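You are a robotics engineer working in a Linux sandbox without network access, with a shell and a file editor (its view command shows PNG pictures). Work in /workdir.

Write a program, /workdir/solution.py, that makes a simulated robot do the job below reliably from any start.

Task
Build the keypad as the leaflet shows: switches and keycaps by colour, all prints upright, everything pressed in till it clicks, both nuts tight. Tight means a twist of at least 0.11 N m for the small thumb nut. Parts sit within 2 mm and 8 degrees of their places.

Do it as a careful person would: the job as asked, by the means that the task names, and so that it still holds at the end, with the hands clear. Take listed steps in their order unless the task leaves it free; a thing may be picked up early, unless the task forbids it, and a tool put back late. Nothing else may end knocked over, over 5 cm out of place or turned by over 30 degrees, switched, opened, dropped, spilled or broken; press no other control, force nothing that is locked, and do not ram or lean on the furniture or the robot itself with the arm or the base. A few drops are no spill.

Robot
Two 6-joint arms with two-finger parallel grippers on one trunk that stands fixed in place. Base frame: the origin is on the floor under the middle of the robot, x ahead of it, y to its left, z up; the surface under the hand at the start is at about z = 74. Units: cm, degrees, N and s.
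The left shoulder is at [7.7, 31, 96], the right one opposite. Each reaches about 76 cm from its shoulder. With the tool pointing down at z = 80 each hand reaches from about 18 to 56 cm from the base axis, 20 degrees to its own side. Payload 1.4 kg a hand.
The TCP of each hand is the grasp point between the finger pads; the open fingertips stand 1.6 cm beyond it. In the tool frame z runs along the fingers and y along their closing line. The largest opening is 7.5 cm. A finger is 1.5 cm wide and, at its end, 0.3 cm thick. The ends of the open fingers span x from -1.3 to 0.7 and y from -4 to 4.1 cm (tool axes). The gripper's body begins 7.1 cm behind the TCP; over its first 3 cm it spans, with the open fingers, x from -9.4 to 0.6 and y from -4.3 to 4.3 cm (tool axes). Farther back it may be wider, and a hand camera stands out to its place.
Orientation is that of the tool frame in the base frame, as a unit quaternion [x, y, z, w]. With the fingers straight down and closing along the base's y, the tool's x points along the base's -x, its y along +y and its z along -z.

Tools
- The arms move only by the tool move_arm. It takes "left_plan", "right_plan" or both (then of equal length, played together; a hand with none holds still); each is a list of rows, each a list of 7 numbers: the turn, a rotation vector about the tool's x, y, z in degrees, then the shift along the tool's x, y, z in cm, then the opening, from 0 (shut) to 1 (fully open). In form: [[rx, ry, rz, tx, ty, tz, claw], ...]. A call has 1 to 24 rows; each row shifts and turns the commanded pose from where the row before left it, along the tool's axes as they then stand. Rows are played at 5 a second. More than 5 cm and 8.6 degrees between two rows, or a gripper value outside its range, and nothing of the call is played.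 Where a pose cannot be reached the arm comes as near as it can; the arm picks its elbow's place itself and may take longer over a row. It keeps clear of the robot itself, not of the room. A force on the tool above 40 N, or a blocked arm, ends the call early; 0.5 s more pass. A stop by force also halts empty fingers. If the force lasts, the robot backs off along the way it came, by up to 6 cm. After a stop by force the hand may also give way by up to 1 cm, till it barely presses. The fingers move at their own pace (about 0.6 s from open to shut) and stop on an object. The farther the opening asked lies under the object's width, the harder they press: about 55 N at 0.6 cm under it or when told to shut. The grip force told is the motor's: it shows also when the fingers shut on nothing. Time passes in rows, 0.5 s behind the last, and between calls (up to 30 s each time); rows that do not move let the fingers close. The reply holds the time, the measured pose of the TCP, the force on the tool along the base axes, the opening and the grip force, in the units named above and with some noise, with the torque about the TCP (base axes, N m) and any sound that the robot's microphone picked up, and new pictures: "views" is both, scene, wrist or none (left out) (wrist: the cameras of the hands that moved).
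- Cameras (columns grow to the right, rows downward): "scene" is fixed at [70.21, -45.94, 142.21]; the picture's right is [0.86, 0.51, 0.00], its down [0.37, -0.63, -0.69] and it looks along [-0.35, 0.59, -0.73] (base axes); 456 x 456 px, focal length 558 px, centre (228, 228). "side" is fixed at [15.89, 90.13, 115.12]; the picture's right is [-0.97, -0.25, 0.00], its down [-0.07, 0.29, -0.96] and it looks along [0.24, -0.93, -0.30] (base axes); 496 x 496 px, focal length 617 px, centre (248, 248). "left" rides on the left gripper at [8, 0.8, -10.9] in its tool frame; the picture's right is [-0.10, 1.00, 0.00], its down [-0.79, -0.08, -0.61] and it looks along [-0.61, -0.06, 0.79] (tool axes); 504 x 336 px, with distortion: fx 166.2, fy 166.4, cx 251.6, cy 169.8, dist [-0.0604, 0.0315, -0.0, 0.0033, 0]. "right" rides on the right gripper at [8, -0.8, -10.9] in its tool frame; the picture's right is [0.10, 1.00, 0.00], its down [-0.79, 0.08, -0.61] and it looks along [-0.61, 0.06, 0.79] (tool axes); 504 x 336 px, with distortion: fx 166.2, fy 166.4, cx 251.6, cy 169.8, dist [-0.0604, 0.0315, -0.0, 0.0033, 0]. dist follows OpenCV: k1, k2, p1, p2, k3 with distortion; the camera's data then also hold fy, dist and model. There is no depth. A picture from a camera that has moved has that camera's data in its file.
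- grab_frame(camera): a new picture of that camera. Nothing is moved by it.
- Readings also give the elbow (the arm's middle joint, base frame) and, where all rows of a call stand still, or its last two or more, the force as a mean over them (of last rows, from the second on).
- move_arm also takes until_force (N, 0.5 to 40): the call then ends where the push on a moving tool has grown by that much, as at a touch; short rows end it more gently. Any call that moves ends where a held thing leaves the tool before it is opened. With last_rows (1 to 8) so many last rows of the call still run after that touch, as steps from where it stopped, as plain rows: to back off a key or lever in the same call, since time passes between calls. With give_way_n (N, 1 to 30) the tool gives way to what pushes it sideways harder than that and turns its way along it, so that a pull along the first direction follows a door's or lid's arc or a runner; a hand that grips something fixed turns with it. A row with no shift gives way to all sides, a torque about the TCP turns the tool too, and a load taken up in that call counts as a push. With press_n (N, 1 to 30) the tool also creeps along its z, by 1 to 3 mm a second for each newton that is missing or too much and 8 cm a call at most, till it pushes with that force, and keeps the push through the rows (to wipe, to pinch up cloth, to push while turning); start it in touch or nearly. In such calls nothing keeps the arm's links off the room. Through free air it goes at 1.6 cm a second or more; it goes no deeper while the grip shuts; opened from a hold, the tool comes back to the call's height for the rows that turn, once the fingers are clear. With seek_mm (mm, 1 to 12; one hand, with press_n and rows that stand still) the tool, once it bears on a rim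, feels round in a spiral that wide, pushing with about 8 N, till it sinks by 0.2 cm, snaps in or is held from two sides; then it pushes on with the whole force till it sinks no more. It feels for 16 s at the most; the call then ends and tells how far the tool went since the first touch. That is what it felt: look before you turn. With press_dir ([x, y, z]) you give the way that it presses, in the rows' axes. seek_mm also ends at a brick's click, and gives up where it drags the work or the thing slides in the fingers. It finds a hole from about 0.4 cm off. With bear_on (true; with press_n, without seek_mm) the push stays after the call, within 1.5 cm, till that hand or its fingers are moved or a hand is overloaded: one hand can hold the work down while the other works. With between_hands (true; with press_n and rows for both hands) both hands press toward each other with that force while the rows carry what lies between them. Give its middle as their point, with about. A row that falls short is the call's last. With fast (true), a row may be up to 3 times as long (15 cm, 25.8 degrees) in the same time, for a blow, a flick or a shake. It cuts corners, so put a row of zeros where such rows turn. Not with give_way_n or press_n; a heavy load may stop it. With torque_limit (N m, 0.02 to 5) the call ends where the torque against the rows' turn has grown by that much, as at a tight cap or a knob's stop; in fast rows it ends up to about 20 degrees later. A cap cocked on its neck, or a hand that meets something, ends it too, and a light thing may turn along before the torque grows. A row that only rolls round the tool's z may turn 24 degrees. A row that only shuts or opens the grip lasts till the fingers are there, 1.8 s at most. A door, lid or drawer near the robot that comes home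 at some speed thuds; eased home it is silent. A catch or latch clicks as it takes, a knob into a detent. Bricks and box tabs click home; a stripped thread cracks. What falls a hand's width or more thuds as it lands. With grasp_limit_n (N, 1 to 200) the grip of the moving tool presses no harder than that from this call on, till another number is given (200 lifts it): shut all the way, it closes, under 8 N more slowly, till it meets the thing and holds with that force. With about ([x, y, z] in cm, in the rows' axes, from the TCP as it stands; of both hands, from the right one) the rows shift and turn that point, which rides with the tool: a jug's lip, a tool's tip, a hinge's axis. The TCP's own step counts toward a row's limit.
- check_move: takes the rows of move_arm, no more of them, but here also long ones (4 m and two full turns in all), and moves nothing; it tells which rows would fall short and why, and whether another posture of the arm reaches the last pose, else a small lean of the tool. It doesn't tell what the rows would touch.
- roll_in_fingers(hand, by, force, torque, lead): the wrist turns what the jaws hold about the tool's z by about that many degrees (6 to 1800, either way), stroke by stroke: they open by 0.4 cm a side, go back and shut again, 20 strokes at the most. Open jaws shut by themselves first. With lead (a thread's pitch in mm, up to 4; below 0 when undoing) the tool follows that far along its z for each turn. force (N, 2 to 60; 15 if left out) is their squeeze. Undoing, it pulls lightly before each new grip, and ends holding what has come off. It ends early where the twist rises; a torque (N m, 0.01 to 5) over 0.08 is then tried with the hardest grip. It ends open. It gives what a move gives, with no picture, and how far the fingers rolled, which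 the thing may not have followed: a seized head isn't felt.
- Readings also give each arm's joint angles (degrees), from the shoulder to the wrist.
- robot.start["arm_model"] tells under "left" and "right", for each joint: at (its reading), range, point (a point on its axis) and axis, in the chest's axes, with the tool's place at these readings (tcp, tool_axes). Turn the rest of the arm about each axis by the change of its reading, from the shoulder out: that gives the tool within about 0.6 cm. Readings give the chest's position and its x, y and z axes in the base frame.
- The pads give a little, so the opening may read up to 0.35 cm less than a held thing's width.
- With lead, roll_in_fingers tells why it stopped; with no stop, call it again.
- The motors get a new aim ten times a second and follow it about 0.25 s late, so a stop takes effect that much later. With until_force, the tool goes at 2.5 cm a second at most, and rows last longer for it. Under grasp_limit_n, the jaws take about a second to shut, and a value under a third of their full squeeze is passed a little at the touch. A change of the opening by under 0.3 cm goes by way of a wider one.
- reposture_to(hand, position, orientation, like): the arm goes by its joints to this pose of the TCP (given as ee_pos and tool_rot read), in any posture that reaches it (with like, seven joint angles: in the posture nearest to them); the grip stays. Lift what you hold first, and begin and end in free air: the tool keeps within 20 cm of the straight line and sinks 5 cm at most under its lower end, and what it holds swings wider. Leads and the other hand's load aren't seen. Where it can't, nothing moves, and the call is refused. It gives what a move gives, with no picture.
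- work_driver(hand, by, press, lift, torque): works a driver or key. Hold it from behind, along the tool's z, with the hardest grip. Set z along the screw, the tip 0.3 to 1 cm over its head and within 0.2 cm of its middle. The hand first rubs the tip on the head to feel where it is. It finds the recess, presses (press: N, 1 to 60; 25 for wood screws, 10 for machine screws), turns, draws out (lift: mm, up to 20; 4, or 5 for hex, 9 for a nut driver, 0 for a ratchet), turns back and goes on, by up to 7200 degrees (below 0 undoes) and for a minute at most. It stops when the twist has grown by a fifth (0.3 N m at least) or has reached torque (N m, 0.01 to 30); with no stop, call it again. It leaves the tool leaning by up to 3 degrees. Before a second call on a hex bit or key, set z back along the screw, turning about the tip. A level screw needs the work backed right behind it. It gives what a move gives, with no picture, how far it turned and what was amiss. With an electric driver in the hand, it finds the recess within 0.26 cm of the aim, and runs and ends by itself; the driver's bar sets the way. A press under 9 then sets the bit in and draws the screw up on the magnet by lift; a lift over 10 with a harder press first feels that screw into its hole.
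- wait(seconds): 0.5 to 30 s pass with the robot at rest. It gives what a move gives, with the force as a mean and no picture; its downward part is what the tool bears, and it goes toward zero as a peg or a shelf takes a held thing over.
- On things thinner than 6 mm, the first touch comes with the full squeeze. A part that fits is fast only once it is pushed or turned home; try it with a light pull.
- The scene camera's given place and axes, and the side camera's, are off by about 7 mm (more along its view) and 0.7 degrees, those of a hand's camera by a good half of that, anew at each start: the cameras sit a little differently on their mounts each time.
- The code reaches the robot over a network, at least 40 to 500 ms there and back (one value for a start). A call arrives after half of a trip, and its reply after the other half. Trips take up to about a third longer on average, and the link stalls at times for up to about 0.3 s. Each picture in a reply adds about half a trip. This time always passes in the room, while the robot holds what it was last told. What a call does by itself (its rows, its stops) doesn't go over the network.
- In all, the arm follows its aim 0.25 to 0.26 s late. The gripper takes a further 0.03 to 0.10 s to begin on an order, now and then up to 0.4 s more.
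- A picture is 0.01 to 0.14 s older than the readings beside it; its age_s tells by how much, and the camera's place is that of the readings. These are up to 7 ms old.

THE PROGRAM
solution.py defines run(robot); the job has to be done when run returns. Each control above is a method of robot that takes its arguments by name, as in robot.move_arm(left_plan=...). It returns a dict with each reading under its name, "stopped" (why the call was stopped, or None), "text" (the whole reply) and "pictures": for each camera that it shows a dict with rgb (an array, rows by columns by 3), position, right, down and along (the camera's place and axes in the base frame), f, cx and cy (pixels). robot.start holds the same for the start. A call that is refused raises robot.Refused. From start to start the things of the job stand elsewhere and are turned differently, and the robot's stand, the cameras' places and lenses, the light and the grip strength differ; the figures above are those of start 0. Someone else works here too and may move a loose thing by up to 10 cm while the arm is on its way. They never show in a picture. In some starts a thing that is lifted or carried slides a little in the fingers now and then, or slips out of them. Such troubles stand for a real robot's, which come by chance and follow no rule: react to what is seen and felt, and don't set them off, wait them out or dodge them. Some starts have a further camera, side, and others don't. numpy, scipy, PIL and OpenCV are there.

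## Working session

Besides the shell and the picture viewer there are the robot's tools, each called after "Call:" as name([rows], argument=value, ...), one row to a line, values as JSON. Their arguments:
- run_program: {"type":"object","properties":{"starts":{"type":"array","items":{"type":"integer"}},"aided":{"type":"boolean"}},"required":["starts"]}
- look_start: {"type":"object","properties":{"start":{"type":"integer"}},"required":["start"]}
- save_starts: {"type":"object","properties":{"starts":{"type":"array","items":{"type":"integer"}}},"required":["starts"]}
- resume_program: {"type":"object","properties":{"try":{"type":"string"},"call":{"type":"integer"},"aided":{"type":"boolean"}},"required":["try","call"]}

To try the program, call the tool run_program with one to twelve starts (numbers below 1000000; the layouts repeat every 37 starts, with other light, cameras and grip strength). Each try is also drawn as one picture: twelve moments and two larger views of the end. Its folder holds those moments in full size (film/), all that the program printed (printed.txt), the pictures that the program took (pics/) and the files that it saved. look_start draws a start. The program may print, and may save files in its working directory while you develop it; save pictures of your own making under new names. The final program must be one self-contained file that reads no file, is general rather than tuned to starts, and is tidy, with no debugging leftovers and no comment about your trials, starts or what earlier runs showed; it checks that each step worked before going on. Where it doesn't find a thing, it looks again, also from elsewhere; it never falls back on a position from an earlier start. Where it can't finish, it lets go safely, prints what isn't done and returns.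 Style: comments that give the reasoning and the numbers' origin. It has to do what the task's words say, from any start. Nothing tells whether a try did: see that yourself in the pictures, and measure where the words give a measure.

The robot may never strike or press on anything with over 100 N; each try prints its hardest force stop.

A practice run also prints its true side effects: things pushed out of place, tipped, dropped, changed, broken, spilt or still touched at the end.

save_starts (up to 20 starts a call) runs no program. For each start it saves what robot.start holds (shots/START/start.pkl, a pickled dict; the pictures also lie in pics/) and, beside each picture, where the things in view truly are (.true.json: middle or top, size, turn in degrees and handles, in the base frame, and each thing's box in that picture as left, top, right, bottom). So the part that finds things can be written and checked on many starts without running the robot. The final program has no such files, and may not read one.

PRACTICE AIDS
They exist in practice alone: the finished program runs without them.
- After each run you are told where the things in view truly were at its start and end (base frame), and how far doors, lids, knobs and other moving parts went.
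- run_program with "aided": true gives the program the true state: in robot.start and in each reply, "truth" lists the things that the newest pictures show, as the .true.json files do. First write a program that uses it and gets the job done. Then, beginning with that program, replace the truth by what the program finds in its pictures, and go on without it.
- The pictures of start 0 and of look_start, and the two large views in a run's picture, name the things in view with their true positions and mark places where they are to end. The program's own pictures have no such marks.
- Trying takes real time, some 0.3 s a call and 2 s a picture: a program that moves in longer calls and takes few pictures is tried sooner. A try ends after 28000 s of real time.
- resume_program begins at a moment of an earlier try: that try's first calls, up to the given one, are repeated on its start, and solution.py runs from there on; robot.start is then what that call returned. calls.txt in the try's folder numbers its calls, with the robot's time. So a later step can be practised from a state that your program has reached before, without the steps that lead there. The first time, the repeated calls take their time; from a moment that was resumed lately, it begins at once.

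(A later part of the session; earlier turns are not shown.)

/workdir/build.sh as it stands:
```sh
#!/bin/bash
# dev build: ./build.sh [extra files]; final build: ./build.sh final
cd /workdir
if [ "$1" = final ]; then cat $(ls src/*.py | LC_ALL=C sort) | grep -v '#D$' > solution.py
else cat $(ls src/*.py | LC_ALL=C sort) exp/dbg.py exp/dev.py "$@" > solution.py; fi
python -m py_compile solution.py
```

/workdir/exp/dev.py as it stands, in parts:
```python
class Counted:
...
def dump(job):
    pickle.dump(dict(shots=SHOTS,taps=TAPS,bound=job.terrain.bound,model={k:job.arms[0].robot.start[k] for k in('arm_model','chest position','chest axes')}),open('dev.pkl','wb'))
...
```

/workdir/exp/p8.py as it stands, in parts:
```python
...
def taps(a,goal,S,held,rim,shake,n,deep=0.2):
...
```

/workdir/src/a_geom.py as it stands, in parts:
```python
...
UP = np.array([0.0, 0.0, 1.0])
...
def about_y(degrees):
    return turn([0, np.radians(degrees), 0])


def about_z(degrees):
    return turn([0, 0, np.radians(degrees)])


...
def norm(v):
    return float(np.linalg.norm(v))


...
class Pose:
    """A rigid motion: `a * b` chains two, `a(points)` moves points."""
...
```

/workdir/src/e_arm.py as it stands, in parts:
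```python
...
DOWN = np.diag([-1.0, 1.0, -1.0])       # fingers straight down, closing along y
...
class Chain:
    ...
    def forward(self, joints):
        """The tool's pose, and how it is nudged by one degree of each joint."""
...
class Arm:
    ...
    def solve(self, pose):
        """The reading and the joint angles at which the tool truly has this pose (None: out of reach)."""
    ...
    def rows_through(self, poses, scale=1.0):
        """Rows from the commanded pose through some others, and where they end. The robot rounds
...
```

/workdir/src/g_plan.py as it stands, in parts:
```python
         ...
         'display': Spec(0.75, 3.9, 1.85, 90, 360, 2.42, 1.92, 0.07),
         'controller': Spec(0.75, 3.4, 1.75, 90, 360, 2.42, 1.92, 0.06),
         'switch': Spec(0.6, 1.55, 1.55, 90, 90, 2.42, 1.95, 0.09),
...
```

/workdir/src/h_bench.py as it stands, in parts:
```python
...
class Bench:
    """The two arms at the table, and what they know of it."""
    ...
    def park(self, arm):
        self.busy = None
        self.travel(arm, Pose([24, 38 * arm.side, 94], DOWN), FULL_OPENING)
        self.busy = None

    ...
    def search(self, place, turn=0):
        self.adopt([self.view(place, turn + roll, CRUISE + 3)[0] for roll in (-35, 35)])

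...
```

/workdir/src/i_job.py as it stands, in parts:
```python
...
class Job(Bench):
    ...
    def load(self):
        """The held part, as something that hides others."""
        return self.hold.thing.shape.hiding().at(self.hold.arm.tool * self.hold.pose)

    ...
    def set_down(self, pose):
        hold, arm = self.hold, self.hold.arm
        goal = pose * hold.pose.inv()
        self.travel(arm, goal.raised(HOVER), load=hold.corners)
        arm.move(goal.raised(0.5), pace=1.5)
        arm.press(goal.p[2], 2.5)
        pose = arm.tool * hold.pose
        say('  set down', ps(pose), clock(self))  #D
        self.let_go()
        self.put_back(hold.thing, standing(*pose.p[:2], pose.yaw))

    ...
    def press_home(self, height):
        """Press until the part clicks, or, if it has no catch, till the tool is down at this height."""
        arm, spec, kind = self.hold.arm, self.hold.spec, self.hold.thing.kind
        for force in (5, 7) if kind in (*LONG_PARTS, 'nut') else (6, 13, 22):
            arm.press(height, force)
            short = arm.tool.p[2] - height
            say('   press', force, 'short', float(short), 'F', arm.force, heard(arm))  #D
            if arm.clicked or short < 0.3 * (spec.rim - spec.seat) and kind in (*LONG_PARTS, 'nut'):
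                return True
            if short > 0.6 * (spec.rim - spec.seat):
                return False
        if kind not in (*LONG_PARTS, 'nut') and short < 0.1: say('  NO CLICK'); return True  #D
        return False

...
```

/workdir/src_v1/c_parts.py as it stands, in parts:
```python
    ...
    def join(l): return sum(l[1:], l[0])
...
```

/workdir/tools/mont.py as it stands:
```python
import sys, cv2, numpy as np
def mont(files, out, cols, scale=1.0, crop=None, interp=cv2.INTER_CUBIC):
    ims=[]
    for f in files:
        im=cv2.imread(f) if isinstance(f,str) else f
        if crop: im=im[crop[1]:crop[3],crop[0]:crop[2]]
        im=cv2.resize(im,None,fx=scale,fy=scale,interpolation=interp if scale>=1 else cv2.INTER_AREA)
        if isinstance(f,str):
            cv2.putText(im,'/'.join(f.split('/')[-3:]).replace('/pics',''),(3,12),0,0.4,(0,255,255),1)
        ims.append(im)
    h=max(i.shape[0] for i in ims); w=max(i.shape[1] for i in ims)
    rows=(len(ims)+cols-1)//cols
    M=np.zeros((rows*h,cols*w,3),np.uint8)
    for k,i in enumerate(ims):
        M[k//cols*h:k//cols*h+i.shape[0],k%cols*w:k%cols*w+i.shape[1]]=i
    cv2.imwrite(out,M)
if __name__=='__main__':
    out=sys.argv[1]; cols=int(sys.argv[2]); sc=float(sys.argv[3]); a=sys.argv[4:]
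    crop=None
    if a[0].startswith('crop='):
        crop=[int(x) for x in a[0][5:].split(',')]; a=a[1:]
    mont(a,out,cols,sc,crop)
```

```bash
cd /workdir; cat > tools/rep.py <<'E'
#!/usr/bin/env python
"""compact report of a batch: python tools/rep.py 022 [starts]"""
import sys,glob,re
run=sys.argv[1]; only=sys.argv[2:]
AB={'board':'Bo','plate':'Pl','nut':'Nu','display':'Di','controller':'Co','knob':'Kn'}
for d in sorted(glob.glob(f'/workdir/runs/{run}_start*'),key=lambda s:int(s.split('start')[1])):
    s=d.split('start')[1]
    if only and s not in only: continue
    try: L=open(d+'/log.txt').read().split('\n')
    except: print(s,'no log'); continue
    out=[];taps=0;ev='';last=''
    for l in L:
        if '[n ' in l: last=l[l.rindex('[n '):]
        if 'tap aim' in l: taps+=1
        if 'set down' in l: ev+='v'
        if 'NO CLICK' in l: ev+='!NC'
        if 'TROUBLE' in l: ev+='!T('+re.sub(r'\[n .*','',l.split('TROUBLE')[1]).strip()[:44]+')'
        if 'GAVE UP' in l: out.append(ev+'GAVEUP:'+' '.join(l.split()[2:4])); ev='';taps=0
        if '  search' in l: ev+='s'
        if '!!' in l and 'torque grew' not in l: ev+='!!'
        if l.startswith('  IN '):
            w=l.split(); nm=AB.get(w[1]) or w[2][0].upper()+w[1][0]; a=w[2] if w[1] in AB else w[3]
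            out.append(f'{nm}{a[0].upper()}{taps}{ev}'); taps=0; ev=''
        if l.startswith('  stopped'): out.append('scr'+l.split()[1]+ev); ev=''
    print(s,' '.join(out),ev,last)
E
python tools/rep.py 022 0 6 7 9 15; cd runs; for s in 6 7 9 15; do echo == $s; grep -B7 -A2 "IN .* switch" 022_start$s/log.txt | grep -v "in hand\|pad \[\|grip\|lowered\|identify\|^--\|plan" | cut -c1-120 | sed 's/rot \[.*\] F/F/; s/residual tool axes.*pad axes//'; done
```

```text
0 BoL1 PlR1 NuL1 NuR1 DiR15 CoL5v SbL1!NC SgL1!NC CbR1 CgR2 KnL2 KnR1  [n 367 t 596 real 792 cpu 35]
6 BoR1 PlR1!!!T(the plate has slipped)s NuL1 NuR16 DiR1!T(the display is not where it was)v CoR1!T(the controller is not where it was)!T(the print of the controller points another w)v!NC SbL1!NC SgR1!NC CbR1v CgR1 KnL3 KnR1v  [n 443 t 719 real 1010 cpu 50]
7 BoR22 PlL1 NuL1 NuL4sv DiL1v CoL1 SbL1 SgL1!NC CbL1!T(the blue cap has slipped)v CgL1v KnL1 KnL1!!!T(the left arm was stopped on its way)s  [n 446 t 708 real 887 cpu 46]
9 BoL1 PlR4 NuL8 NuL13v DiL1v CoL13 SbL1!!!NC SgL1 CbL1 CgL1v KnL8 KnL1sss  [n 441 t 571 real 838 cpu 41]
15 BoR2 PlR3 NuL15 NuR1 DiR1v CoL1 SbL49!T(the blue switch finds no hole)v SgL2!NC CbR1 CgR1 KnL1 KnR1  [n 457 t 628 real 1065 cpu 38]
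== 6
   tap aim [0. 0.] at [-0.04  0.05 -0.25] F 5.10 
   press 6 short 0.15 F [-0.5  1.9  5.9] 
   press 13 short -0.01 F [ 0.5 -1.1 14.6] 
   press 22 short -0.26 F [-0.2  0.  21. ] 
  NO CLICK
  IN blue switch left  [-0.1  -0.49 -0.27] [-0.06  0.5  -0.17] [n 292 t 483 
  TRUTH [('blue key switch', [-4.8, -1.6], 2.1, 89, 0)] base [46.5 -8.2] -93
PART green switch [37.70 -0.45 74.00 yaw -5.4 tilt 0.0] votes [0.] [n 296 t 488 real 673 cpu 33]
   tap aim [0. 0.] at [-0.02 -0.15 -0.47] F 3.10 
   press 6 short -0.04 F [-1.9 -1.   7. ] 
   press 13 short -0.15 F [-1.  -0.5 13.3] 
   press 22 short -0.20 F [-2.8 -1.2 23.2] 
  NO CLICK
  IN green switch right  [ 0.1  -0.23 -0.19] [-0.37  0.77  0.22] [n 317 t 52
  TRUTH [('green key switch', [-2.7, -1.5], 2.1, 1, 0)] base [46.5 -8.1] -93
PART blue cap [63.35 -13.79 74.00 yaw -8.4 tilt 0.0] votes [ 2.5  13.28  2.42 17.24] [n 321 t 528 real 742 cpu 35]
== 7
   tap aim [0. 0.] at [-0.02 -0.01 -0.25] F 0.40 
   press 6 short -0.19 F [-0.3 -0.6  5.7] 
   press 13 short -0.37 F [ 0.5 -0.9 11.3] heard: snap
  IN blue switch left  [ 0.07 -0.1  -0.38] [ 0.17  0.22 -0.18] [n 280 t 458 
  TRUTH [('blue key switch', [-4.7, -1.5], 2.0, 91, 0)] base [52.2 10.1] 176
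PART green switch [37.67 17.89 74.01 yaw 72.2 tilt 0.0] votes [0.] [n 284 t 463 real 570 cpu 26]
   tap aim [0. 0.] at [-0.06 -0.07 -0.31] F 0.30 
   press 6 short -0.07 F [0.9 0.1 5. ] 
   press 13 short -0.28 F [-0.8 -0.1 10.9] 
   press 22 short -0.57 F [ 1.  -0.9 20.4] 
  NO CLICK
  IN green switch left  [ 0.37 -0.1  -0.57] [ 0.31  0.72 -0.14] [n 303 t 492
  TRUTH [('green key switch', [-2.7, -1.6], 2.1, 91, 0)] base [52.2 10.1] 176
PART blue cap [38.20 -0.86 74.03 yaw 85.0 tilt 0.0] votes [1.38 5.67 1.39 7.69] [n 307 t 498 real 636 cpu 28]
== 9
   tap aim [0. 0.] at [-0.03  0.02 -0.19] F 2.70 
   press 6 short 0.22 F [0.4 0.5 7.1] 
  !! 281 ['stopped in row 4 (left hand): the force on the tool passed its limit at 40 N (the readings are from after the
   press 13 short -0.01 F [0.3 0.1 0.4] 
   press 22 short -0.39 F [ 1.8 -0.6 20.3] 
  NO CLICK
  IN blue switch left  [-0.01 -0.17 -0.39] [-0.02  0.52 -0.07] [n 282 t 3
  TRUTH [('blue key switch', [-4.8, -1.6], 2.1, -91, 0)] base [46.   7.8] -90
PART green switch [40.52 23.17 74.00 yaw 84.3 tilt 0.0] votes [0.] [n 286 t 381 real 569 cpu 26]
   tap aim [0. 0.] at [-0.07 -0.06 -0.36] F 1.20 
   press 6 short -0.14 F [-0.3 -0.4  6. ] 
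   press 13 short -0.26 F [-1.1  0.4  9.4] heard: snap
  IN green switch left  [ 0.21 -0.2  -0.26] [-0.37  0.46 -0.04] [n 305 t 
  TRUTH [('green key switch', [-2.9, -1.6], 2.1, 0, 0)] base [46.   7.8] -90
PART blue cap [54.40 4.00 74.00 yaw -8.6 tilt 0.0] votes [ 2.95 15.09  2.9  22.98] [n 309 t 407 real 616 cpu 27]
== 15
   tap aim [0. 0.] at [-0.11  0.02 -0.5 ] F 0.10 heard: snap
  IN blue switch left  [-0.02 -0.1  -0.03] [ 0.06 -0.06  0.01] [n 340 t 4
  TRUTH [('blue key switch', [-4.8, -1.5], 2.0, 0, 0)] base [41.  -2.2] -90
PART green switch [37.93 11.48 73.99 yaw 64.3 tilt 0.0] votes [0.] [n 344 t 482 real 822 cpu 28]
   tap aim [0. 0.] at [ 0.02 -0.1  -0.1 ] F 2.70 
   tap aim [0.   0.03] at [ 0.05  0.14 -0.43] F 1.60 
   press 6 short -0.14 F [-1.4  0.6  4.3] 
   press 13 short -0.22 F [-1.   0.7 11.7] 
   press 22 short -0.33 F [ 0.2 -1.  21.3] 
  NO CLICK
  IN green switch left  [ 0.07 -0.25 -0.33] [-0.19  0.63 -0.18] [n 363 t 
  TRUTH [('green key switch', [-2.9, -1.5], 2.0, 90, 0)] base [41.  -2.2] -90
PART blue cap [51.97 -5.79 74.00 yaw 6.0 tilt 0.0] votes [20.45  3.54 29.83  3.67] [n 367 t 511 real 884 cpu 30]
```

```bash
cd /workdir/runs; for s in 0 6 7 9 15; do echo == $s; (grep heard 022_start$s/texts.txt | sed "s/move_arm//; s/the commanded.*heard/heard/" | cut -c1-70; grep "  IN " 022_start$s/log.txt | sed 's/residual.*\[n /@/' | awk -F@ '{split($2,a," "); print a[1], $1}') | sort -n | awk '{printf "%s | ", $0}' | sed "s/\['heard: //g; s/'\]//g; s/  */ /g"; echo; done; grep -A1 "passed its" 022_start9/texts.txt | cut -c1-500
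```

```text
== 0
51 IN board left | 78 IN plate right | 101 IN nut left | 122 IN nut right | 167 IN display right | 167 292.2 snap | 218 IN controller left | 218 369.1 snap | 240 IN blue switch left | 267 IN green switch left | 291 IN blue cap right | 291 477.7 snap | 312 IN green cap right | 312 508.6 snap | 340 IN knob left | 340 553.1 snap | 367 IN knob right | 367 595.8 snap | 
== 6
53 IN board right | 96 IN plate right | 119 IN nut left | 164 IN nut right | 208 IN display right | 208 357.7 snap | 268 IN controller right | 292 IN blue switch left | 317 IN green switch right | 354 IN blue cap right | 354 576.7 snap | 374 IN green cap right | 374 606.0 snap | 399 IN knob left | 399 650.1 snap | 401 653.0 pop | 443 IN knob right | 443 718.6 snap | 
== 7
82 IN board right | 107 IN plate left | 132 IN nut left | 189 IN nut left | 238 IN display left | 238 394.6 snap | 259 IN controller left | 259 426.2 snap | 280 IN blue switch left | 280 457.9 snap | 303 IN green switch left | 341 IN blue cap left | 341 548.5 snap | 383 IN green cap left | 383 610.8 snap | 403 IN knob left | 403 640.7 snap | 446 IN knob left | 446 708.0 snap | 
== 9
51 IN board left | 78 IN plate right | 108 IN nut left | 181 IN nut left | 218 IN display left | 218 297.2 snap | 259 IN controller left | 259 349.6 snap | 282 IN blue switch left | 305 IN green switch left | 305 402.5 snap | 306 403.7 pop | 325 IN blue cap left | 325 425.7 snap | 366 IN green cap left | 366 475.1 snap | 394 IN knob left | 394 510.9 snap | 441 IN knob left | 441 571.0 snap | 
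== 15
51 IN board right | 76 IN plate right | 127 IN nut left | 149 IN nut right | 188 IN display right | 188 269.9 snap | 216 IN controller left | 216 303.6 snap | 340 IN blue switch left | 340 477.5 snap | 363 IN green switch left | 392 IN blue cap right | 392 543.2 snap | 413 IN green cap right | 413 567.3 snap, snap | 435 IN knob left | 435 597.2 snap | 457 IN knob right | 457 627.6 snap | 
281 375.8 move_arm ['stopped in row 4 (left hand): the force on the tool passed its limit at 40 N (the readings are from after the stop); the commanded pose is now the measured one']
305 402.5 move_arm ['heard: snap']
```

```bash
cd /workdir; cat > tools/taps.py <<'E'
import sys,glob,pickle,numpy as np
from itertools import groupby
np.set_printoptions(precision=2,suppress=True,linewidth=170,floatmode='fixed')
for run in sys.argv[1:]:
  for d in sorted(glob.glob(f'runs/{run}_start*')):
    try: T=pickle.load(open(d+'/dev.pkl','rb'))['taps']
    except Exception as e: continue
    for key,g in groupby(T,lambda t:(t[0],t[1],tuple(t[2].round(3)))):
        g=list(g); name,arm,p,R,_,PR=g[0][:6]
        # level tool axes
        y=R[:,1].copy(); y[2]=0; y/=np.linalg.norm(y); x=np.cross(y,[0,0,-1.]); A=np.c_[x,y,[0,0,1]]
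        L=np.array([t[4][3:]@A for t in g]); ok=L[:,2]<L[:,2].max()-0.2 if len(g)>1 else L[:,2]<9
        lean=np.degrees(np.arcsin(R[:,2]@x)); head=np.degrees(np.arctan2(*(x@PR)[1::-1]))
        if len(g)>2: print(d[-2:],f'{name[:11]:11s}',arm[0],f'lean {lean:3.0f} camdir {head:4.0f} n {len(g):2d}','in',L[ok][-1] if ok.any() else '-', 'miss mean',L[~ok].mean(0),'sd',L[~ok].std(0)[:2])
E
python tools/taps.py 022; cd runs; grep -h "IN " 022*/log.txt | python -c "
import sys,re,numpy as np,collections
D=collections.defaultdict(list)
for l in sys.stdin:
    w=l.split(); k=w[1] if w[2] in('left','right') else w[2]; a='left' if ' left ' in l else 'right'
    v=[np.array(x.split(),float) for x in re.findall(r'\[([-\d\. e]+)\]',l)]
    D[k].append(np.r_[v[0],v[1]]); D[a].append(np.r_[v[0],v[1]])
np.set_printoptions(precision=2,suppress=True)
for k,v in D.items(): print(k,len(v),np.mean(v,0),np.std(v,0))
"
```

```text
t0 display     r lean  -7 camdir  -90 n 12 in - miss mean [-0.05 -0.04  0.02] sd [0.09 0.07]
t0 display     r lean  -7 camdir  -90 n  3 in [ 0.13  0.01 -0.30] miss mean [-0.03  0.11  0.07] sd [0.05 0.03]
t0 controller  l lean   0 camdir -180 n  5 in [ 0.09 -0.08 -0.34] miss mean [-0.02  0.19  0.04] sd [0.05 0.05]
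15 plate       r lean -16 camdir    0 n  3 in [ 0.12  0.04 -0.59] miss mean [-0.08 -0.06  0.01] sd [0.01 0.01]
15 nut         l lean -24 camdir  180 n 12 in - miss mean [-0.01 -0.02 -0.02] sd [0.08 0.08]
15 nut         l lean -24 camdir  180 n  3 in [ 0.12  0.02 -0.49] miss mean [-0.07 -0.04 -0.05] sd [0.00 0.01]
15 blue switch l lean   0 camdir  180 n 12 in - miss mean [ 0.01 -0.03 -0.05] sd [0.06 0.05]
15 blue switch l lean   0 camdir  179 n 12 in - miss mean [-0.05  0.08  0.03] sd [0.12 0.18]
15 blue switch l lean   0 camdir  179 n 12 in [-0.03 -0.09 -0.12] miss mean [-0.09 -0.07 -0.07] sd [0.02 0.05]
15 blue switch l lean   0 camdir  179 n 12 in [ 0.01 -0.02 -0.12] miss mean [-0.26  0.14  0.10] sd [0.10 0.11]
t6 nut         r lean  -8 camdir -150 n 12 in - miss mean [ 0.00  0.01 -0.09] sd [0.04 0.08]
t6 nut         r lean  -8 camdir -150 n  4 in [-0.19 -0.03 -0.61] miss mean [ 0.02 -0.04 -0.14] sd [0.08 0.01]
t6 knob        l lean   8 camdir  120 n  3 in [-0.03 -0.10 -0.56] miss mean [-0.03  0.03 -0.23] sd [0.01 0.00]
t7 board       r lean -39 camdir   -0 n 12 in - miss mean [-0.02  0.01 -0.08] sd [0.09 0.09]
t7 board       r lean -38 camdir   -0 n 10 in [ 0.19  0.09 -0.74] miss mean [ 0.03 -0.03 -0.09] sd [0.11 0.09]
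t7 nut         l lean  -0 camdir  -90 n  4 in [-0.04 -0.07 -0.46] miss mean [ 0.02 -0.20 -0.21] sd [0.03 0.02]
t9 plate       r lean -24 camdir   -0 n  4 in [ 0.06 -0.14 -0.66] miss mean [ 0.01  0.06 -0.15] sd [0.04 0.04]
t9 nut         l lean -24 camdir  180 n  8 in [ 0.10  0.08 -0.51] miss mean [-0.10 -0.02 -0.08] sd [0.05 0.06]
t9 nut         l lean   0 camdir  150 n 12 in - miss mean [ 0.10  0.01 -0.17] sd [0.08 0.07]
t9 controller  l lean -24 camdir  179 n 12 in - miss mean [-0.04 -0.02  0.01] sd [0.09 0.08]
t9 knob        l lean   1 camdir -180 n  8 in - miss mean [ 0.01 -0.01 -0.25] sd [0.07 0.08]
board 7 [ 0.04  0.   -0.26  0.05 -0.02  0.24] [0.03 0.08 0.1  0.12 0.08 0.08]
left 37 [ 0.04 -0.05  0.12  0.03 -0.07 -0.14] [0.17 0.08 0.16 0.11 0.11 0.16]
plate 5 [ 0.08 -0.03  0.03  0.16  0.03 -0.09] [0.17 0.06 0.09 0.05 0.05 0.08]
right 25 [ 0.02  0.01 -0.01  0.08 -0.05 -0.01] [0.11 0.1  0.18 0.09 0.1  0.17]
nut 10 [-0.01 -0.02  0.16  0.03  0.01 -0.18] [0.14 0.05 0.09 0.1  0.09 0.07]
display 5 [ 0.01  0.05  0.01  0.   -0.1  -0.02] [0.1  0.05 0.13 0.07 0.04 0.12]
controller 5 [ 0.05  0.    0.07 -0.01 -0.12 -0.1 ] [0.1  0.15 0.11 0.08 0.11 0.09]
switch 10 [ 0.1  -0.05  0.26  0.08 -0.19 -0.29] [0.23 0.15 0.12 0.12 0.11 0.14]
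cap 10 [ 0.05  0.   -0.02  0.05 -0.04  0.01] [0.07 0.05 0.1  0.06 0.05 0.11]
knob 10 [-0.03 -0.08  0.14  0.06 -0.07 -0.15] [0.14 0.05 0.08 0.1  0.08 0.09]
```

View /workdir/runs/022_start6/film.png

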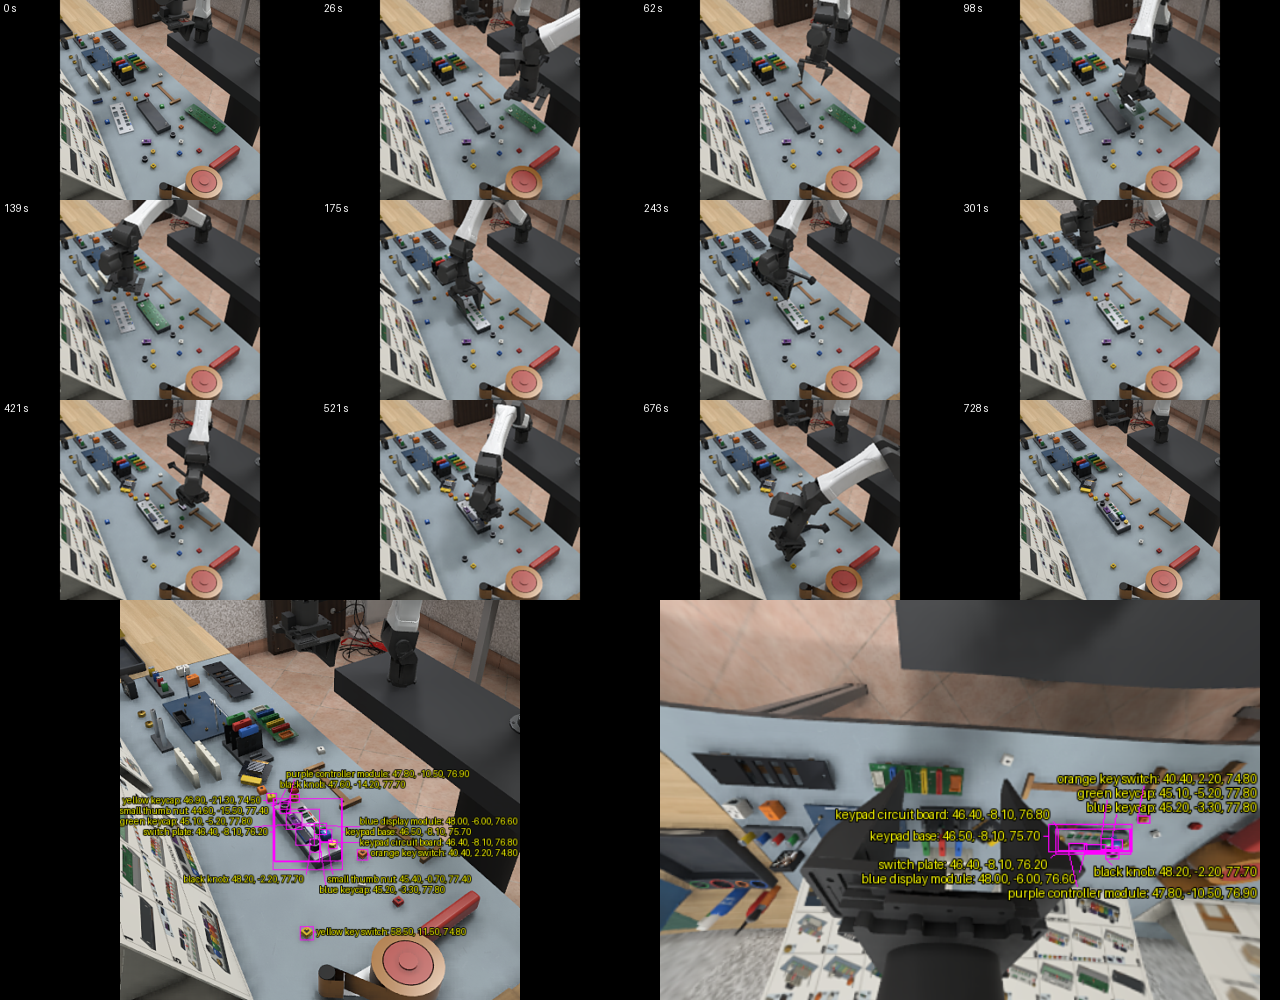

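```bash
cd /workdir/runs; sed -n '/PART plate/,/PART nut/p' 022_start6/log.txt | cut -c1-170 | head -32; grep -A8 "PART display" 022_start6/log.txt | cut -c1-150 | head -24;  grep -A3 "PART controller" 022_start6/log.txt | cut -c1-150 | head -24
```

```text
PART plate [57.70 -13.28 74.08 yaw -100.9 tilt 0.3] votes [0.] [n 58 t 114 real 126 cpu 14]
  plan plate cost 6.39 right 180 24 0 direct
  lowered 0 [ 0.05 -0.27  0.04] [0.09 0.06 0.06]
  grip 5.50 table off [-0.13 -0.14  0.14] F [-2.3 -0.5  2.8]
  !! 68 ['stopped in row 1 (right hand): the held thing left the tool; the commanded pose is now the measured one']
  TROUBLE the plate has slipped [n 68 t 129 real 142 cpu 15]
  search plate white [ 57.15 -13.92  78.83] 0
  adopt plate [57.06 -13.41 74.09 yaw -100.9 tilt 0.2]
PART plate [57.06 -13.41 74.09 yaw -100.9 tilt 0.2] votes [0.] [n 75 t 140 real 153 cpu 16]
  plan plate cost 4.59 right 0 -16 0 direct
  lowered 3 [-0.18 -0.25  0.17] [0.05 0.04 0.03]
  grip 5.54 table off [-0.    0.11  0.08] F [-0.5  0.8  3.9]
  in hand  0.97 0.98 292 [ 0.07 -0.26 -0.46] [ 0.03 -0.    0.1 ]
  pad [46.99 -6.88 74.04 yaw -91.1 tilt 0.0] (0.88, 206) slip [-0.15 -0.18 -0.05] [ 0.06 -0.14  0.01] [n 90 t 164 real 176 cpu 18]
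  in hand  0.90 0.89 269 [ 0.09  0.34 -0.03] [-0.    0.    0.01]
   tap aim [0. 0.] at [-0.02 -0.06 -1.24] rot [-0.23  0.26 -0.02] F -1.40 
   press 5 short -0.12 F [-0.4 -0.5  7.2] 
  IN plate right residual tool axes [-0.23  0.02  0.07] pad axes [ 0.2   0.02 -0.12] [-0.48  0.18 -0.12] [n 96 t 175 real 188 cpu 18]
  level 0.88 [ 0.63 -0.16  0.15] [-0.02  0.04 -0.  ]
  TRUTH [('switch plate', [-0.1, -0.1], 2.0, 0, 0)] base [46.5 -8.2] -93
PART nut [55.63 7.89 74.01 yaw 0.0 tilt 0.0] votes [0.] [n 101 t 181 real 198 cpu 18]
PART display [43.41 -32.19 73.98 yaw 2.0 tilt 0.0] votes [0.   0.28] [n 171 t 300 real 412 cpu 23]
  plan display cost 25.44 right 90 16 0 direct
  identify display -> display 0.18 votes [0.01 0.3 ]
  NOT THERE display [43.56 -31.89 73.98 yaw 1.8 tilt 0.0] {'base': (0.0, 0)}
  adopt display [61.77 -26.60 74.00 yaw -8.9 tilt 0.0] 1.12
  TROUBLE the display is not where it was [n 175 t 306 real 419 cpu 24]
PART display [61.77 -26.60 74.00 yaw -8.9 tilt 0.0] votes [0. 0.] [n 175 t 306 real 419 cpu 24]
  plan display cost 3.67 right 0 24 0 ('via', 'right', 180, 8, 0)
  identify display -> display 1.07 votes [0.75 0.  ]
  lowered 1 [-0.16  0.32 -0.24] [-0.14 -0.09 -0.02]
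  grip 1.79  off [ 0.14 -0.12 -0.03] F [-0.3  0.1  1.2]
  in hand  0.90 0.87 26 [-0.12 -0.35  0.03] [ 0.02 -0.01  0.01]
  set down [35.84 -5.14 74.08 yaw 120.0 tilt 1.1] [n 190 t 329 real 445 cpu 25]
PART display [35.84 -5.14 74.00 yaw 120.0 tilt 0.0] votes [0.75 0.  ] [n 193 t 333 real 449 cpu 25]
  plan display cost 0.86 right 180 8 0 direct
  identify display -> display 1.23 votes [1.72 0.  ]
  lowered 0 [ 0.05  0.07 -0.14] [-0.07 -0.06 -0.07]
  grip 1.79  off [-0.   -0.09  0.07] F [ 0.1 -0.1  1.4]
  in hand  0.86 0.79 24 [ 0.13 -0.43  0.13] [-0.05  0.    0.01]
  pad [46.96 -6.91 74.04 yaw -91.2 tilt 0.0] (0.91, 251) slip [0.01 0.01 0.11] [-0.03  0.1   0.02] [n 204 t 352 real 472 cpu 26]
  in hand  0.82 0.89 23 [ 0.37 -0.44 -0.45] [-0.02  0.    0.01]
   tap aim [0. 0.] at [-0.06 -0.04 -0.54] rot [-0.08  0.55  0.13] F 2.90 heard: snap
PART controller [55.49 2.98 73.99 yaw 151.9 tilt 0.1] votes [1.24 3.08] [n 212 t 363 real 488 cpu 27]
  plan controller cost 3.30 left 0 24 0 ('via', 'right', 180, 0, 0)
  NOT THERE controller [55.49 2.95 73.99 yaw 151.9 tilt 0.1] {'base': (0.86, 267)}
  adopt controller [57.78 -4.95 74.00 yaw 148.8 tilt 0.0] 1.21
--
PART controller [57.78 -4.95 74.00 yaw 148.8 tilt 0.0] votes [0. 0.] [n 221 t 377 real 501 cpu 28]
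  plan controller cost 3.60 right 270 32 0 ('via', 'right', 180, 0, 0)
  identify controller -> controller 1.25 votes [0.01 0.65]
  TROUBLE the print of the controller points another way [n 229 t 388 real 511 cpu 29]
PART controller [57.82 -4.95 74.00 yaw 146.9 tilt 0.0] votes [0.01 0.65] [n 230 t 390 real 513 cpu 29]
  plan controller cost 3.63 right 90 32 0 ('via', 'right', 180, 0, 0)
  identify controller -> controller 1.28 votes [0.05 1.2 ]
  lowered 2 [-0.    0.28  0.12] [-0.03  0.   -0.02]
--
PART controller [34.02 -5.13 74.00 yaw -89.6 tilt 0.0] votes [1.2  0.05] [n 249 t 416 real 541 cpu 30]
  plan controller cost 0.11 right 180 0 0 direct
  identify controller -> controller 1.10 votes [2.84 0.05]
  lowered 1 [-0.01  0.09 -0.18] [-0.04 -0.05  0.03]
```

```bash
cd /workdir
cat > exp/b1.py <<'E'
def run(robot):
    robot=Counted(robot); rng=np.random.default_rng(START); out=[]
    b=Bench(robot)
    for arm in b.arms: b.park(arm)
    arm=b.arms[START%2]
    while len(out)<330:
        p=[rng.uniform(13,29),arm.side*rng.uniform(-14,38),rng.uniform(75.3,80)]
        a=rng.uniform(0,360); lean=rng.uniform(0,32)
        R=about_z(a)@about_y(lean)@about_z(-a)@about_z(rng.uniform(0,360))@DOWN
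        read,j=arm.solve(Pose(p,R))
        if j is None: continue
        path=np.linspace(arm.command,j,5)[1:]
        rows=arm.rows_through([arm.chain.forward(q)[0] for q in path],20)[0]
        t=robot.r.check_move(**{arm.name+'_plan':rows})['text']
        out.append((arm.name,np.array(p),R,j,len(rows),t))
    pickle.dump((out,{k:robot.start[k] for k in('arm_model','chest position','chest axes')}),open('body.pkl','wb'))
E
./build.sh exp/b1.py
```

```text
(no output)
```

Call:
run_program(starts=[0,15,8,29], aided=true)

```text
start 0: the program ran to its end; ended at 143 s after 334 calls; force stops 0; side effects: none; picture: runs/023_start0/film.png
truly, at the start (base frame, cm): keypad base middle [35.6, 3.5, 75.7], turned -77.0 degrees; keypad circuit board middle [23.5, 17.3, 76.2], turned 78.0 degrees; switch plate middle [23.2, -5.3, 75.4], turned -102.0 degrees; small thumb nut middle [50.5, 12.2, 74.5], turned -76.0 degrees; black knob middle [50.2, 3.3, 74.7], turned -159.0 degrees; small thumb nut middle [47.2, -12.4, 74.5], turned -85.0 degrees; black knob middle [53.5, -3.5, 74.7], turned 149.0 degrees; blue display module middle [51.1, -17.5, 74.6], turned -109.0 degrees; purple controller module middle [44.6, -3.9, 74.8], turned 80.0 degrees; blue key switch middle [33.4, 24.7, 74.8], turned -91.0 degrees; blue keycap middle [48.8, -4.4, 74.5], turned -114.0 degrees; green key switch middle [39.0, 21.1, 74.8], turned 74.0 degrees; green keycap middle [40.4, -9.4, 74.5], turned -111.0 degrees; yellow key switch middle [53.9, 17.5, 74.8], turned -115.0 degrees; yellow keycap middle [32.1, -14.7, 74.5], turned -105.0 degrees; orange key switch middle [43.0, 11.8, 74.8], turned -71.0 degrees
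truly, at the end (base frame, cm): keypad base middle [35.6, 3.5, 75.7], turned -77.0 degrees; keypad circuit board middle [23.5, 17.3, 76.2], turned 78.0 degrees; switch plate middle [23.2, -5.3, 75.4], turned -102.0 degrees; small thumb nut middle [50.5, 12.2, 74.5], turned -76.0 degrees; black knob middle [50.2, 3.3, 74.7], turned -159.0 degrees; small thumb nut middle [47.2, -12.4, 74.5], turned -85.0 degrees; black knob middle [53.5, -3.5, 74.7], turned 149.0 degrees; blue display module middle [51.1, -17.5, 74.6], turned -109.0 degrees; purple controller module middle [44.6, -3.9, 74.8], turned 80.0 degrees; blue key switch middle [33.4, 24.7, 74.8], turned -91.0 degrees; blue keycap middle [48.8, -4.4, 74.5], turned -114.0 degrees; green key switch middle [39.0, 21.1, 74.8], turned 74.0 degrees; green keycap middle [40.4, -9.4, 74.5], turned -111.0 degrees; yellow key switch middle [53.9, 17.5, 74.8], turned -115.0 degrees; yellow keycap middle [32.1, -14.7, 74.5], turned -105.0 degrees; orange key switch middle [43.0, 11.8, 74.8], turned -71.0 degrees

start 15: the program ran to its end; ended at 62 s after 334 calls; force stops 0; side effects: none; picture: runs/023_start15/film.png
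truly, at the start (base frame, cm): keypad base middle [41.0, -2.2, 75.7], turned -90.0 degrees; keypad circuit board middle [27.7, 7.4, 76.2], turned -81.0 degrees; switch plate middle [29.3, -12.7, 75.4], turned -96.0 degrees; small thumb nut middle [56.5, 7.9, 74.5], turned -74.0 degrees; black knob middle [23.9, 18.9, 74.7], turned -78.0 degrees; small thumb nut middle [48.0, -16.8, 74.5], turned 115.0 degrees; black knob middle [54.5, -23.8, 74.7], turned -69.0 degrees; blue display module middle [56.1, -8.4, 74.6], turned 72.0 degrees; purple controller module middle [53.5, 2.7, 74.8], turned -84.0 degrees; blue key switch middle [52.5, 15.1, 74.8], turned -92.0 degrees; blue keycap middle [51.5, -5.8, 74.5], turned -174.0 degrees; green key switch middle [37.5, 11.6, 74.8], turned -26.0 degrees; green keycap middle [54.1, -13.8, 74.5], turned -106.0 degrees; yellow key switch middle [51.5, 19.4, 74.8], turned -38.0 degrees; yellow keycap middle [38.0, -14.3, 74.5], turned 73.0 degrees; orange key switch middle [47.5, -2.3, 74.8], turned -116.0 degrees
truly, at the end (base frame, cm): keypad base middle [41.0, -2.2, 75.7], turned -90.0 degrees; keypad circuit board middle [27.7, 7.4, 76.2], turned -81.0 degrees; switch plate middle [29.3, -12.7, 75.4], turned -96.0 degrees; small thumb nut middle [56.5, 7.9, 74.5], turned -74.0 degrees; black knob middle [23.9, 18.9, 74.7], turned -78.0 degrees; small thumb nut middle [48.0, -16.8, 74.5], turned 115.0 degrees; black knob middle [54.5, -23.8, 74.7], turned -69.0 degrees; blue display module middle [56.1, -8.4, 74.6], turned 72.0 degrees; purple controller module middle [53.5, 2.7, 74.8], turned -84.0 degrees; blue key switch middle [52.5, 15.1, 74.8], turned -92.0 degrees; blue keycap middle [51.5, -5.8, 74.5],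 turned -174.0 degrees; green key switch middle [37.5, 11.6, 74.8], turned -26.0 degrees; green keycap middle [54.1, -13.8, 74.5], turned -106.0 degrees; yellow key switch middle [51.5, 19.4, 74.8], turned -38.0 degrees; yellow keycap middle [38.0, -14.3, 74.5], turned 73.0 degrees; orange key switch middle [47.5, -2.3, 74.8], turned -116.0 degrees

start 8: the program ran to its end; ended at 27 s after 334 calls; force stops 0; side effects: none; picture: runs/023_start8/film.png
truly, at the start (base frame, cm): keypad base middle [42.0, 6.9, 75.7], turned -85.0 degrees; keypad circuit board middle [29.0, 18.3, 76.2], turned -90.0 degrees; switch plate middle [28.3, -7.0, 75.4], turned -86.0 degrees; small thumb nut middle [56.5, 24.2, 74.5], turned 45.0 degrees; black knob middle [23.0, 16.6, 74.7], turned 112.0 degrees; small thumb nut middle [58.2, -17.0, 74.5], turned 173.0 degrees; black knob middle [52.9, 11.1, 74.7], turned 81.0 degrees; blue display module middle [30.6, 6.1, 74.6], turned 69.0 degrees; purple controller module middle [53.7, 2.8, 74.8], turned -1.0 degrees; blue key switch middle [52.4, 26.1, 74.8], turned -102.0 degrees; blue keycap middle [50.2, -2.1, 74.5], turned 27.0 degrees; green key switch middle [34.8, 15.2, 74.8], turned -172.0 degrees; green keycap middle [48.8, 4.7, 74.5], turned -84.0 degrees; yellow key switch middle [48.2, 23.5, 74.8], turned -68.0 degrees; yellow keycap middle [35.3, 3.1, 74.5], turned -105.0 degrees; orange key switch middle [36.6, 19.3, 74.8], turned -139.0 degrees
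truly, at the end (base frame, cm): keypad base middle [42.0, 6.9, 75.7], turned -85.0 degrees; keypad circuit board middle [29.0, 18.3, 76.2], turned -90.0 degrees; switch plate middle [28.3, -7.0, 75.4], turned -86.0 degrees; small thumb nut middle [56.5, 24.2, 74.5], turned 45.0 degrees; black knob middle [23.0, 16.6, 74.7], turned 112.0 degrees; small thumb nut middle [58.2, -17.0, 74.5], turned 173.0 degrees; black knob middle [52.9, 11.1, 74.7], turned 81.0 degrees; blue display module middle [30.6, 6.1, 74.6], turned 69.0 degrees; purple controller module middle [53.7, 2.8, 74.8], turned -1.0 degrees; blue key switch middle [52.4, 26.1, 74.8], turned -102.0 degrees; blue keycap middle [50.2, -2.1, 74.5], turned 27.0 degrees; green key switch middle [34.8, 15.2, 74.8], turned -172.0 degrees; green keycap middle [48.8, 4.7, 74.5], turned -84.0 degrees; yellow key switch middle [48.2, 23.5, 74.8], turned -68.0 degrees; yellow keycap middle [35.3, 3.1, 74.5], turned -105.0 degrees; orange key switch middle [36.6, 19.3, 74.8], turned -139.0 degrees

start 29: the program ran to its end; ended at 30 s after 334 calls; force stops 0; side effects: none; picture: runs/023_start29/film.png
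truly, at the start (base frame, cm): keypad base middle [43.6, -1.3, 75.7], turned -77.0 degrees; keypad circuit board middle [30.7, 10.7, 76.2], turned -95.0 degrees; switch plate middle [32.3, -11.8, 75.4], turned 97.0 degrees; small thumb nut middle [57.0, 5.3, 74.5], turned 146.0 degrees; black knob middle [63.4, 3.1, 74.7], turned 106.0 degrees; small thumb nut middle [56.7, -22.1, 74.5], turned -98.0 degrees; black knob middle [61.8, -16.5, 74.7], turned -128.0 degrees; blue display module middle [54.6, -10.7, 74.6], turned -162.0 degrees; purple controller module middle [56.1, -2.0, 74.8], turned 116.0 degrees; blue key switch middle [57.2, 17.9, 74.8], turned 108.0 degrees; blue keycap middle [43.6, -20.1, 74.5], turned -84.0 degrees; green key switch middle [48.0, 15.0, 74.8], turned -103.0 degrees; green keycap middle [47.9, -13.9, 74.5], turned -94.0 degrees; yellow key switch middle [59.8, 11.1, 74.8], turned 106.0 degrees; yellow keycap middle [39.7, -13.6, 74.5], turned 160.0 degrees; orange key switch middle [39.9, 11.7, 74.8], turned -107.0 degrees
truly, at the end (base frame, cm): keypad base middle [43.6, -1.3, 75.7], turned -77.0 degrees; keypad circuit board middle [30.7, 10.7, 76.2], turned -95.0 degrees; switch plate middle [32.3, -11.8, 75.4], turned 97.0 degrees; small thumb nut middle [57.0, 5.3, 74.5], turned 146.0 degrees; black knob middle [63.4, 3.1, 74.7], turned 106.0 degrees; small thumb nut middle [56.7, -22.1, 74.5], turned -98.0 degrees; black knob middle [61.8, -16.5, 74.7], turned -128.0 degrees; blue display module middle [54.6, -10.7, 74.6], turned -162.0 degrees; purple controller module middle [56.1, -2.0, 74.8], turned 116.0 degrees; blue key switch middle [57.2, 17.9, 74.8], turned 108.0 degrees; blue keycap middle [43.6, -20.1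, 74.5], turned -84.0 degrees; green key switch middle [48.0, 15.0, 74.8], turned -103.0 degrees; green keycap middle [47.9, -13.9, 74.5], turned -94.0 degrees; yellow key switch middle [59.8, 11.1, 74.8], turned 106.0 degrees; yellow keycap middle [39.7, -13.6, 74.5], turned 160.0 degrees; orange key switch middle [39.9, 11.7, 74.8], turned -107.0 degrees
```

```bash
cd /workdir; cat tools/lib.py | head -30; cat > tools/body.py <<'E'
import sys,glob,pickle,re,collections,numpy as np
exec(''.join(open(f).read() for f in sorted(glob.glob('/workdir/src/*.py'))))
np.set_printoptions(precision=2,suppress=True,linewidth=170)
X=[];C=collections.Counter()
for f in glob.glob('/workdir/runs/023*/body.pkl'):
    out,model=pickle.load(open(f,'rb'))
    for name,p,R,j,n,t in out:
        l=[l for l in t.split('\n') if 'fall short' in l]
        last=bool(l) and n in map(int,re.findall(r'\d+',l[0].split('(')[0]))
        why=re.search(r'\(row \d+: ([^;]*)',l[0]).group(1) if l else 'ok'
        C[why,last]+=1
        X.append((name,p,R,j,last,why))
print(C)
pickle.dump(X,open('/workdir/tools/body_all.pkl','wb'))
E
OMP_NUM_THREADS=1 python tools/body.py
```

```text
import glob,pickle,sys,json,time,os
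sys.path.insert(0,'/workdir/tools')
from mont import mont
for f in sorted(glob.glob('/workdir/src/*.py')): exec(compile(open(f).read(),f,'exec'))
np.set_printoptions(precision=2, suppress=True, linewidth=170)
exec(open('/workdir/exp/dbg.py').read())
class FakeRobot:
    def __init__(s,start): s.start=start
Counter({("the arm would meet the robot's body", True): 794, ('ok', False): 526})
```

```bash
cd /workdir; cat > tools/body2.py <<'E'
from lib import *
from scipy.optimize import minimize
X=pickle.load(open('/workdir/tools/body_all.pkl','rb'))
P=np.array([x[1] for x in X]); R=np.array([x[2] for x in X]); Y=np.array([x[4] for x in X]); S=np.array([1 if x[0]=='left' else -1 for x in X])
print('ok fraction by x',[(a,round(1-Y[(P[:,0]>=a)&(P[:,0]<a+2)].mean(),2)) for a in range(13,29,2)])
print('ok fraction by y',[(a,round(1-Y[(P[:,1]*S>=a)&(P[:,1]*S<a+6)].mean(),2)) for a in range(-14,38,6)])
def dist(v):
    X0,Z0=v[:2]; sp=v[2:].reshape(-1,4); d=[]
    for c in sp:
        q=P+np.einsum('nij,nj->ni',R,np.c_[np.full(len(P),c[0]),c[1]*S,np.full(len(P),c[2])]); a=q[:,0]-X0; b=q[:,2]-Z0
        d.append(np.where((a>0)&(b>0),np.hypot(a,b),np.maximum(a,b))-c[3])
    return np.array(d)
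def loss(v): 
    d=dist(v).min(0); return np.logaddexp(0,np.where(Y,d,-d)/0.25).sum()+0.01*np.sum((v-v0)**2)
for Z in(75,80,88):
    v0=np.array([13,Z,0,0,0,3, 0,0,-6,5, -5,0,-9,5, 8,0,-11,4, -4.4,0,-16,5.])
    r=minimize(loss,v0,method='BFGS',options=dict(maxiter=200)); d=dist(r.x)
    print(Z,round(r.fun),'errors',np.sum((d.min(0)<0)!=Y),r.x[:2]); print(np.c_[r.x[2:].reshape(-1,4),np.bincount(d.argmin(0)[abs(d.min(0))<2],minlength=5)])
E
cd tools; OMP_NUM_THREADS=1 python body2.py
```

```text
ok fraction by x [(13, np.float64(0.0)), (15, np.float64(0.01)), (17, np.float64(0.05)), (19, np.float64(0.2)), (21, np.float64(0.45)), (23, np.float64(0.66)), (25, np.float64(0.78)), (27, np.float64(0.89))]
ok fraction by y [(-14, np.float64(0.39)), (-8, np.float64(0.37)), (-2, np.float64(0.4)), (4, np.float64(0.41)), (10, np.float64(0.39)), (16, np.float64(0.44)), (22, np.float64(0.41)), (28, np.float64(0.4)), (34, np.float64(0.37))]
75 108 errors 46 [13.85 82.97]
[[ -2.06   2.3   -1.14   2.58   0.  ]
 [  0.21   0.13  -5.82   5.3    2.  ]
 [ -4.28   0.07  -5.75   9.76 279.  ]
 [  8.32   1.01 -12.09   4.86 106.  ]
 [ -4.4   -0.   -16.     5.     0.  ]]
80 107 errors 46 [13.93 83.08]
[[ -0.22   0.42  -0.47   0.56   0.  ]
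 [  0.75   0.16  -5.51   4.71   8.  ]
 [ -4.28   0.08  -5.77   9.68 273.  ]
 [  8.3    0.98 -12.15   4.8  108.  ]
 [ -4.4    0.   -16.     5.     0.  ]]
88 96 errors 40 [14.02 83.22]
[[ -3.5   -1.98   1.2    5.07   4.  ]
 [ -0.43  -4.6   -3.56   3.92  59.  ]
 [ -4.5    0.29  -6.25   9.58 213.  ]
 [  8.33   1.05 -12.08   4.55 107.  ]
 [ -4.38  -0.1  -16.14   4.77   0.  ]]
```

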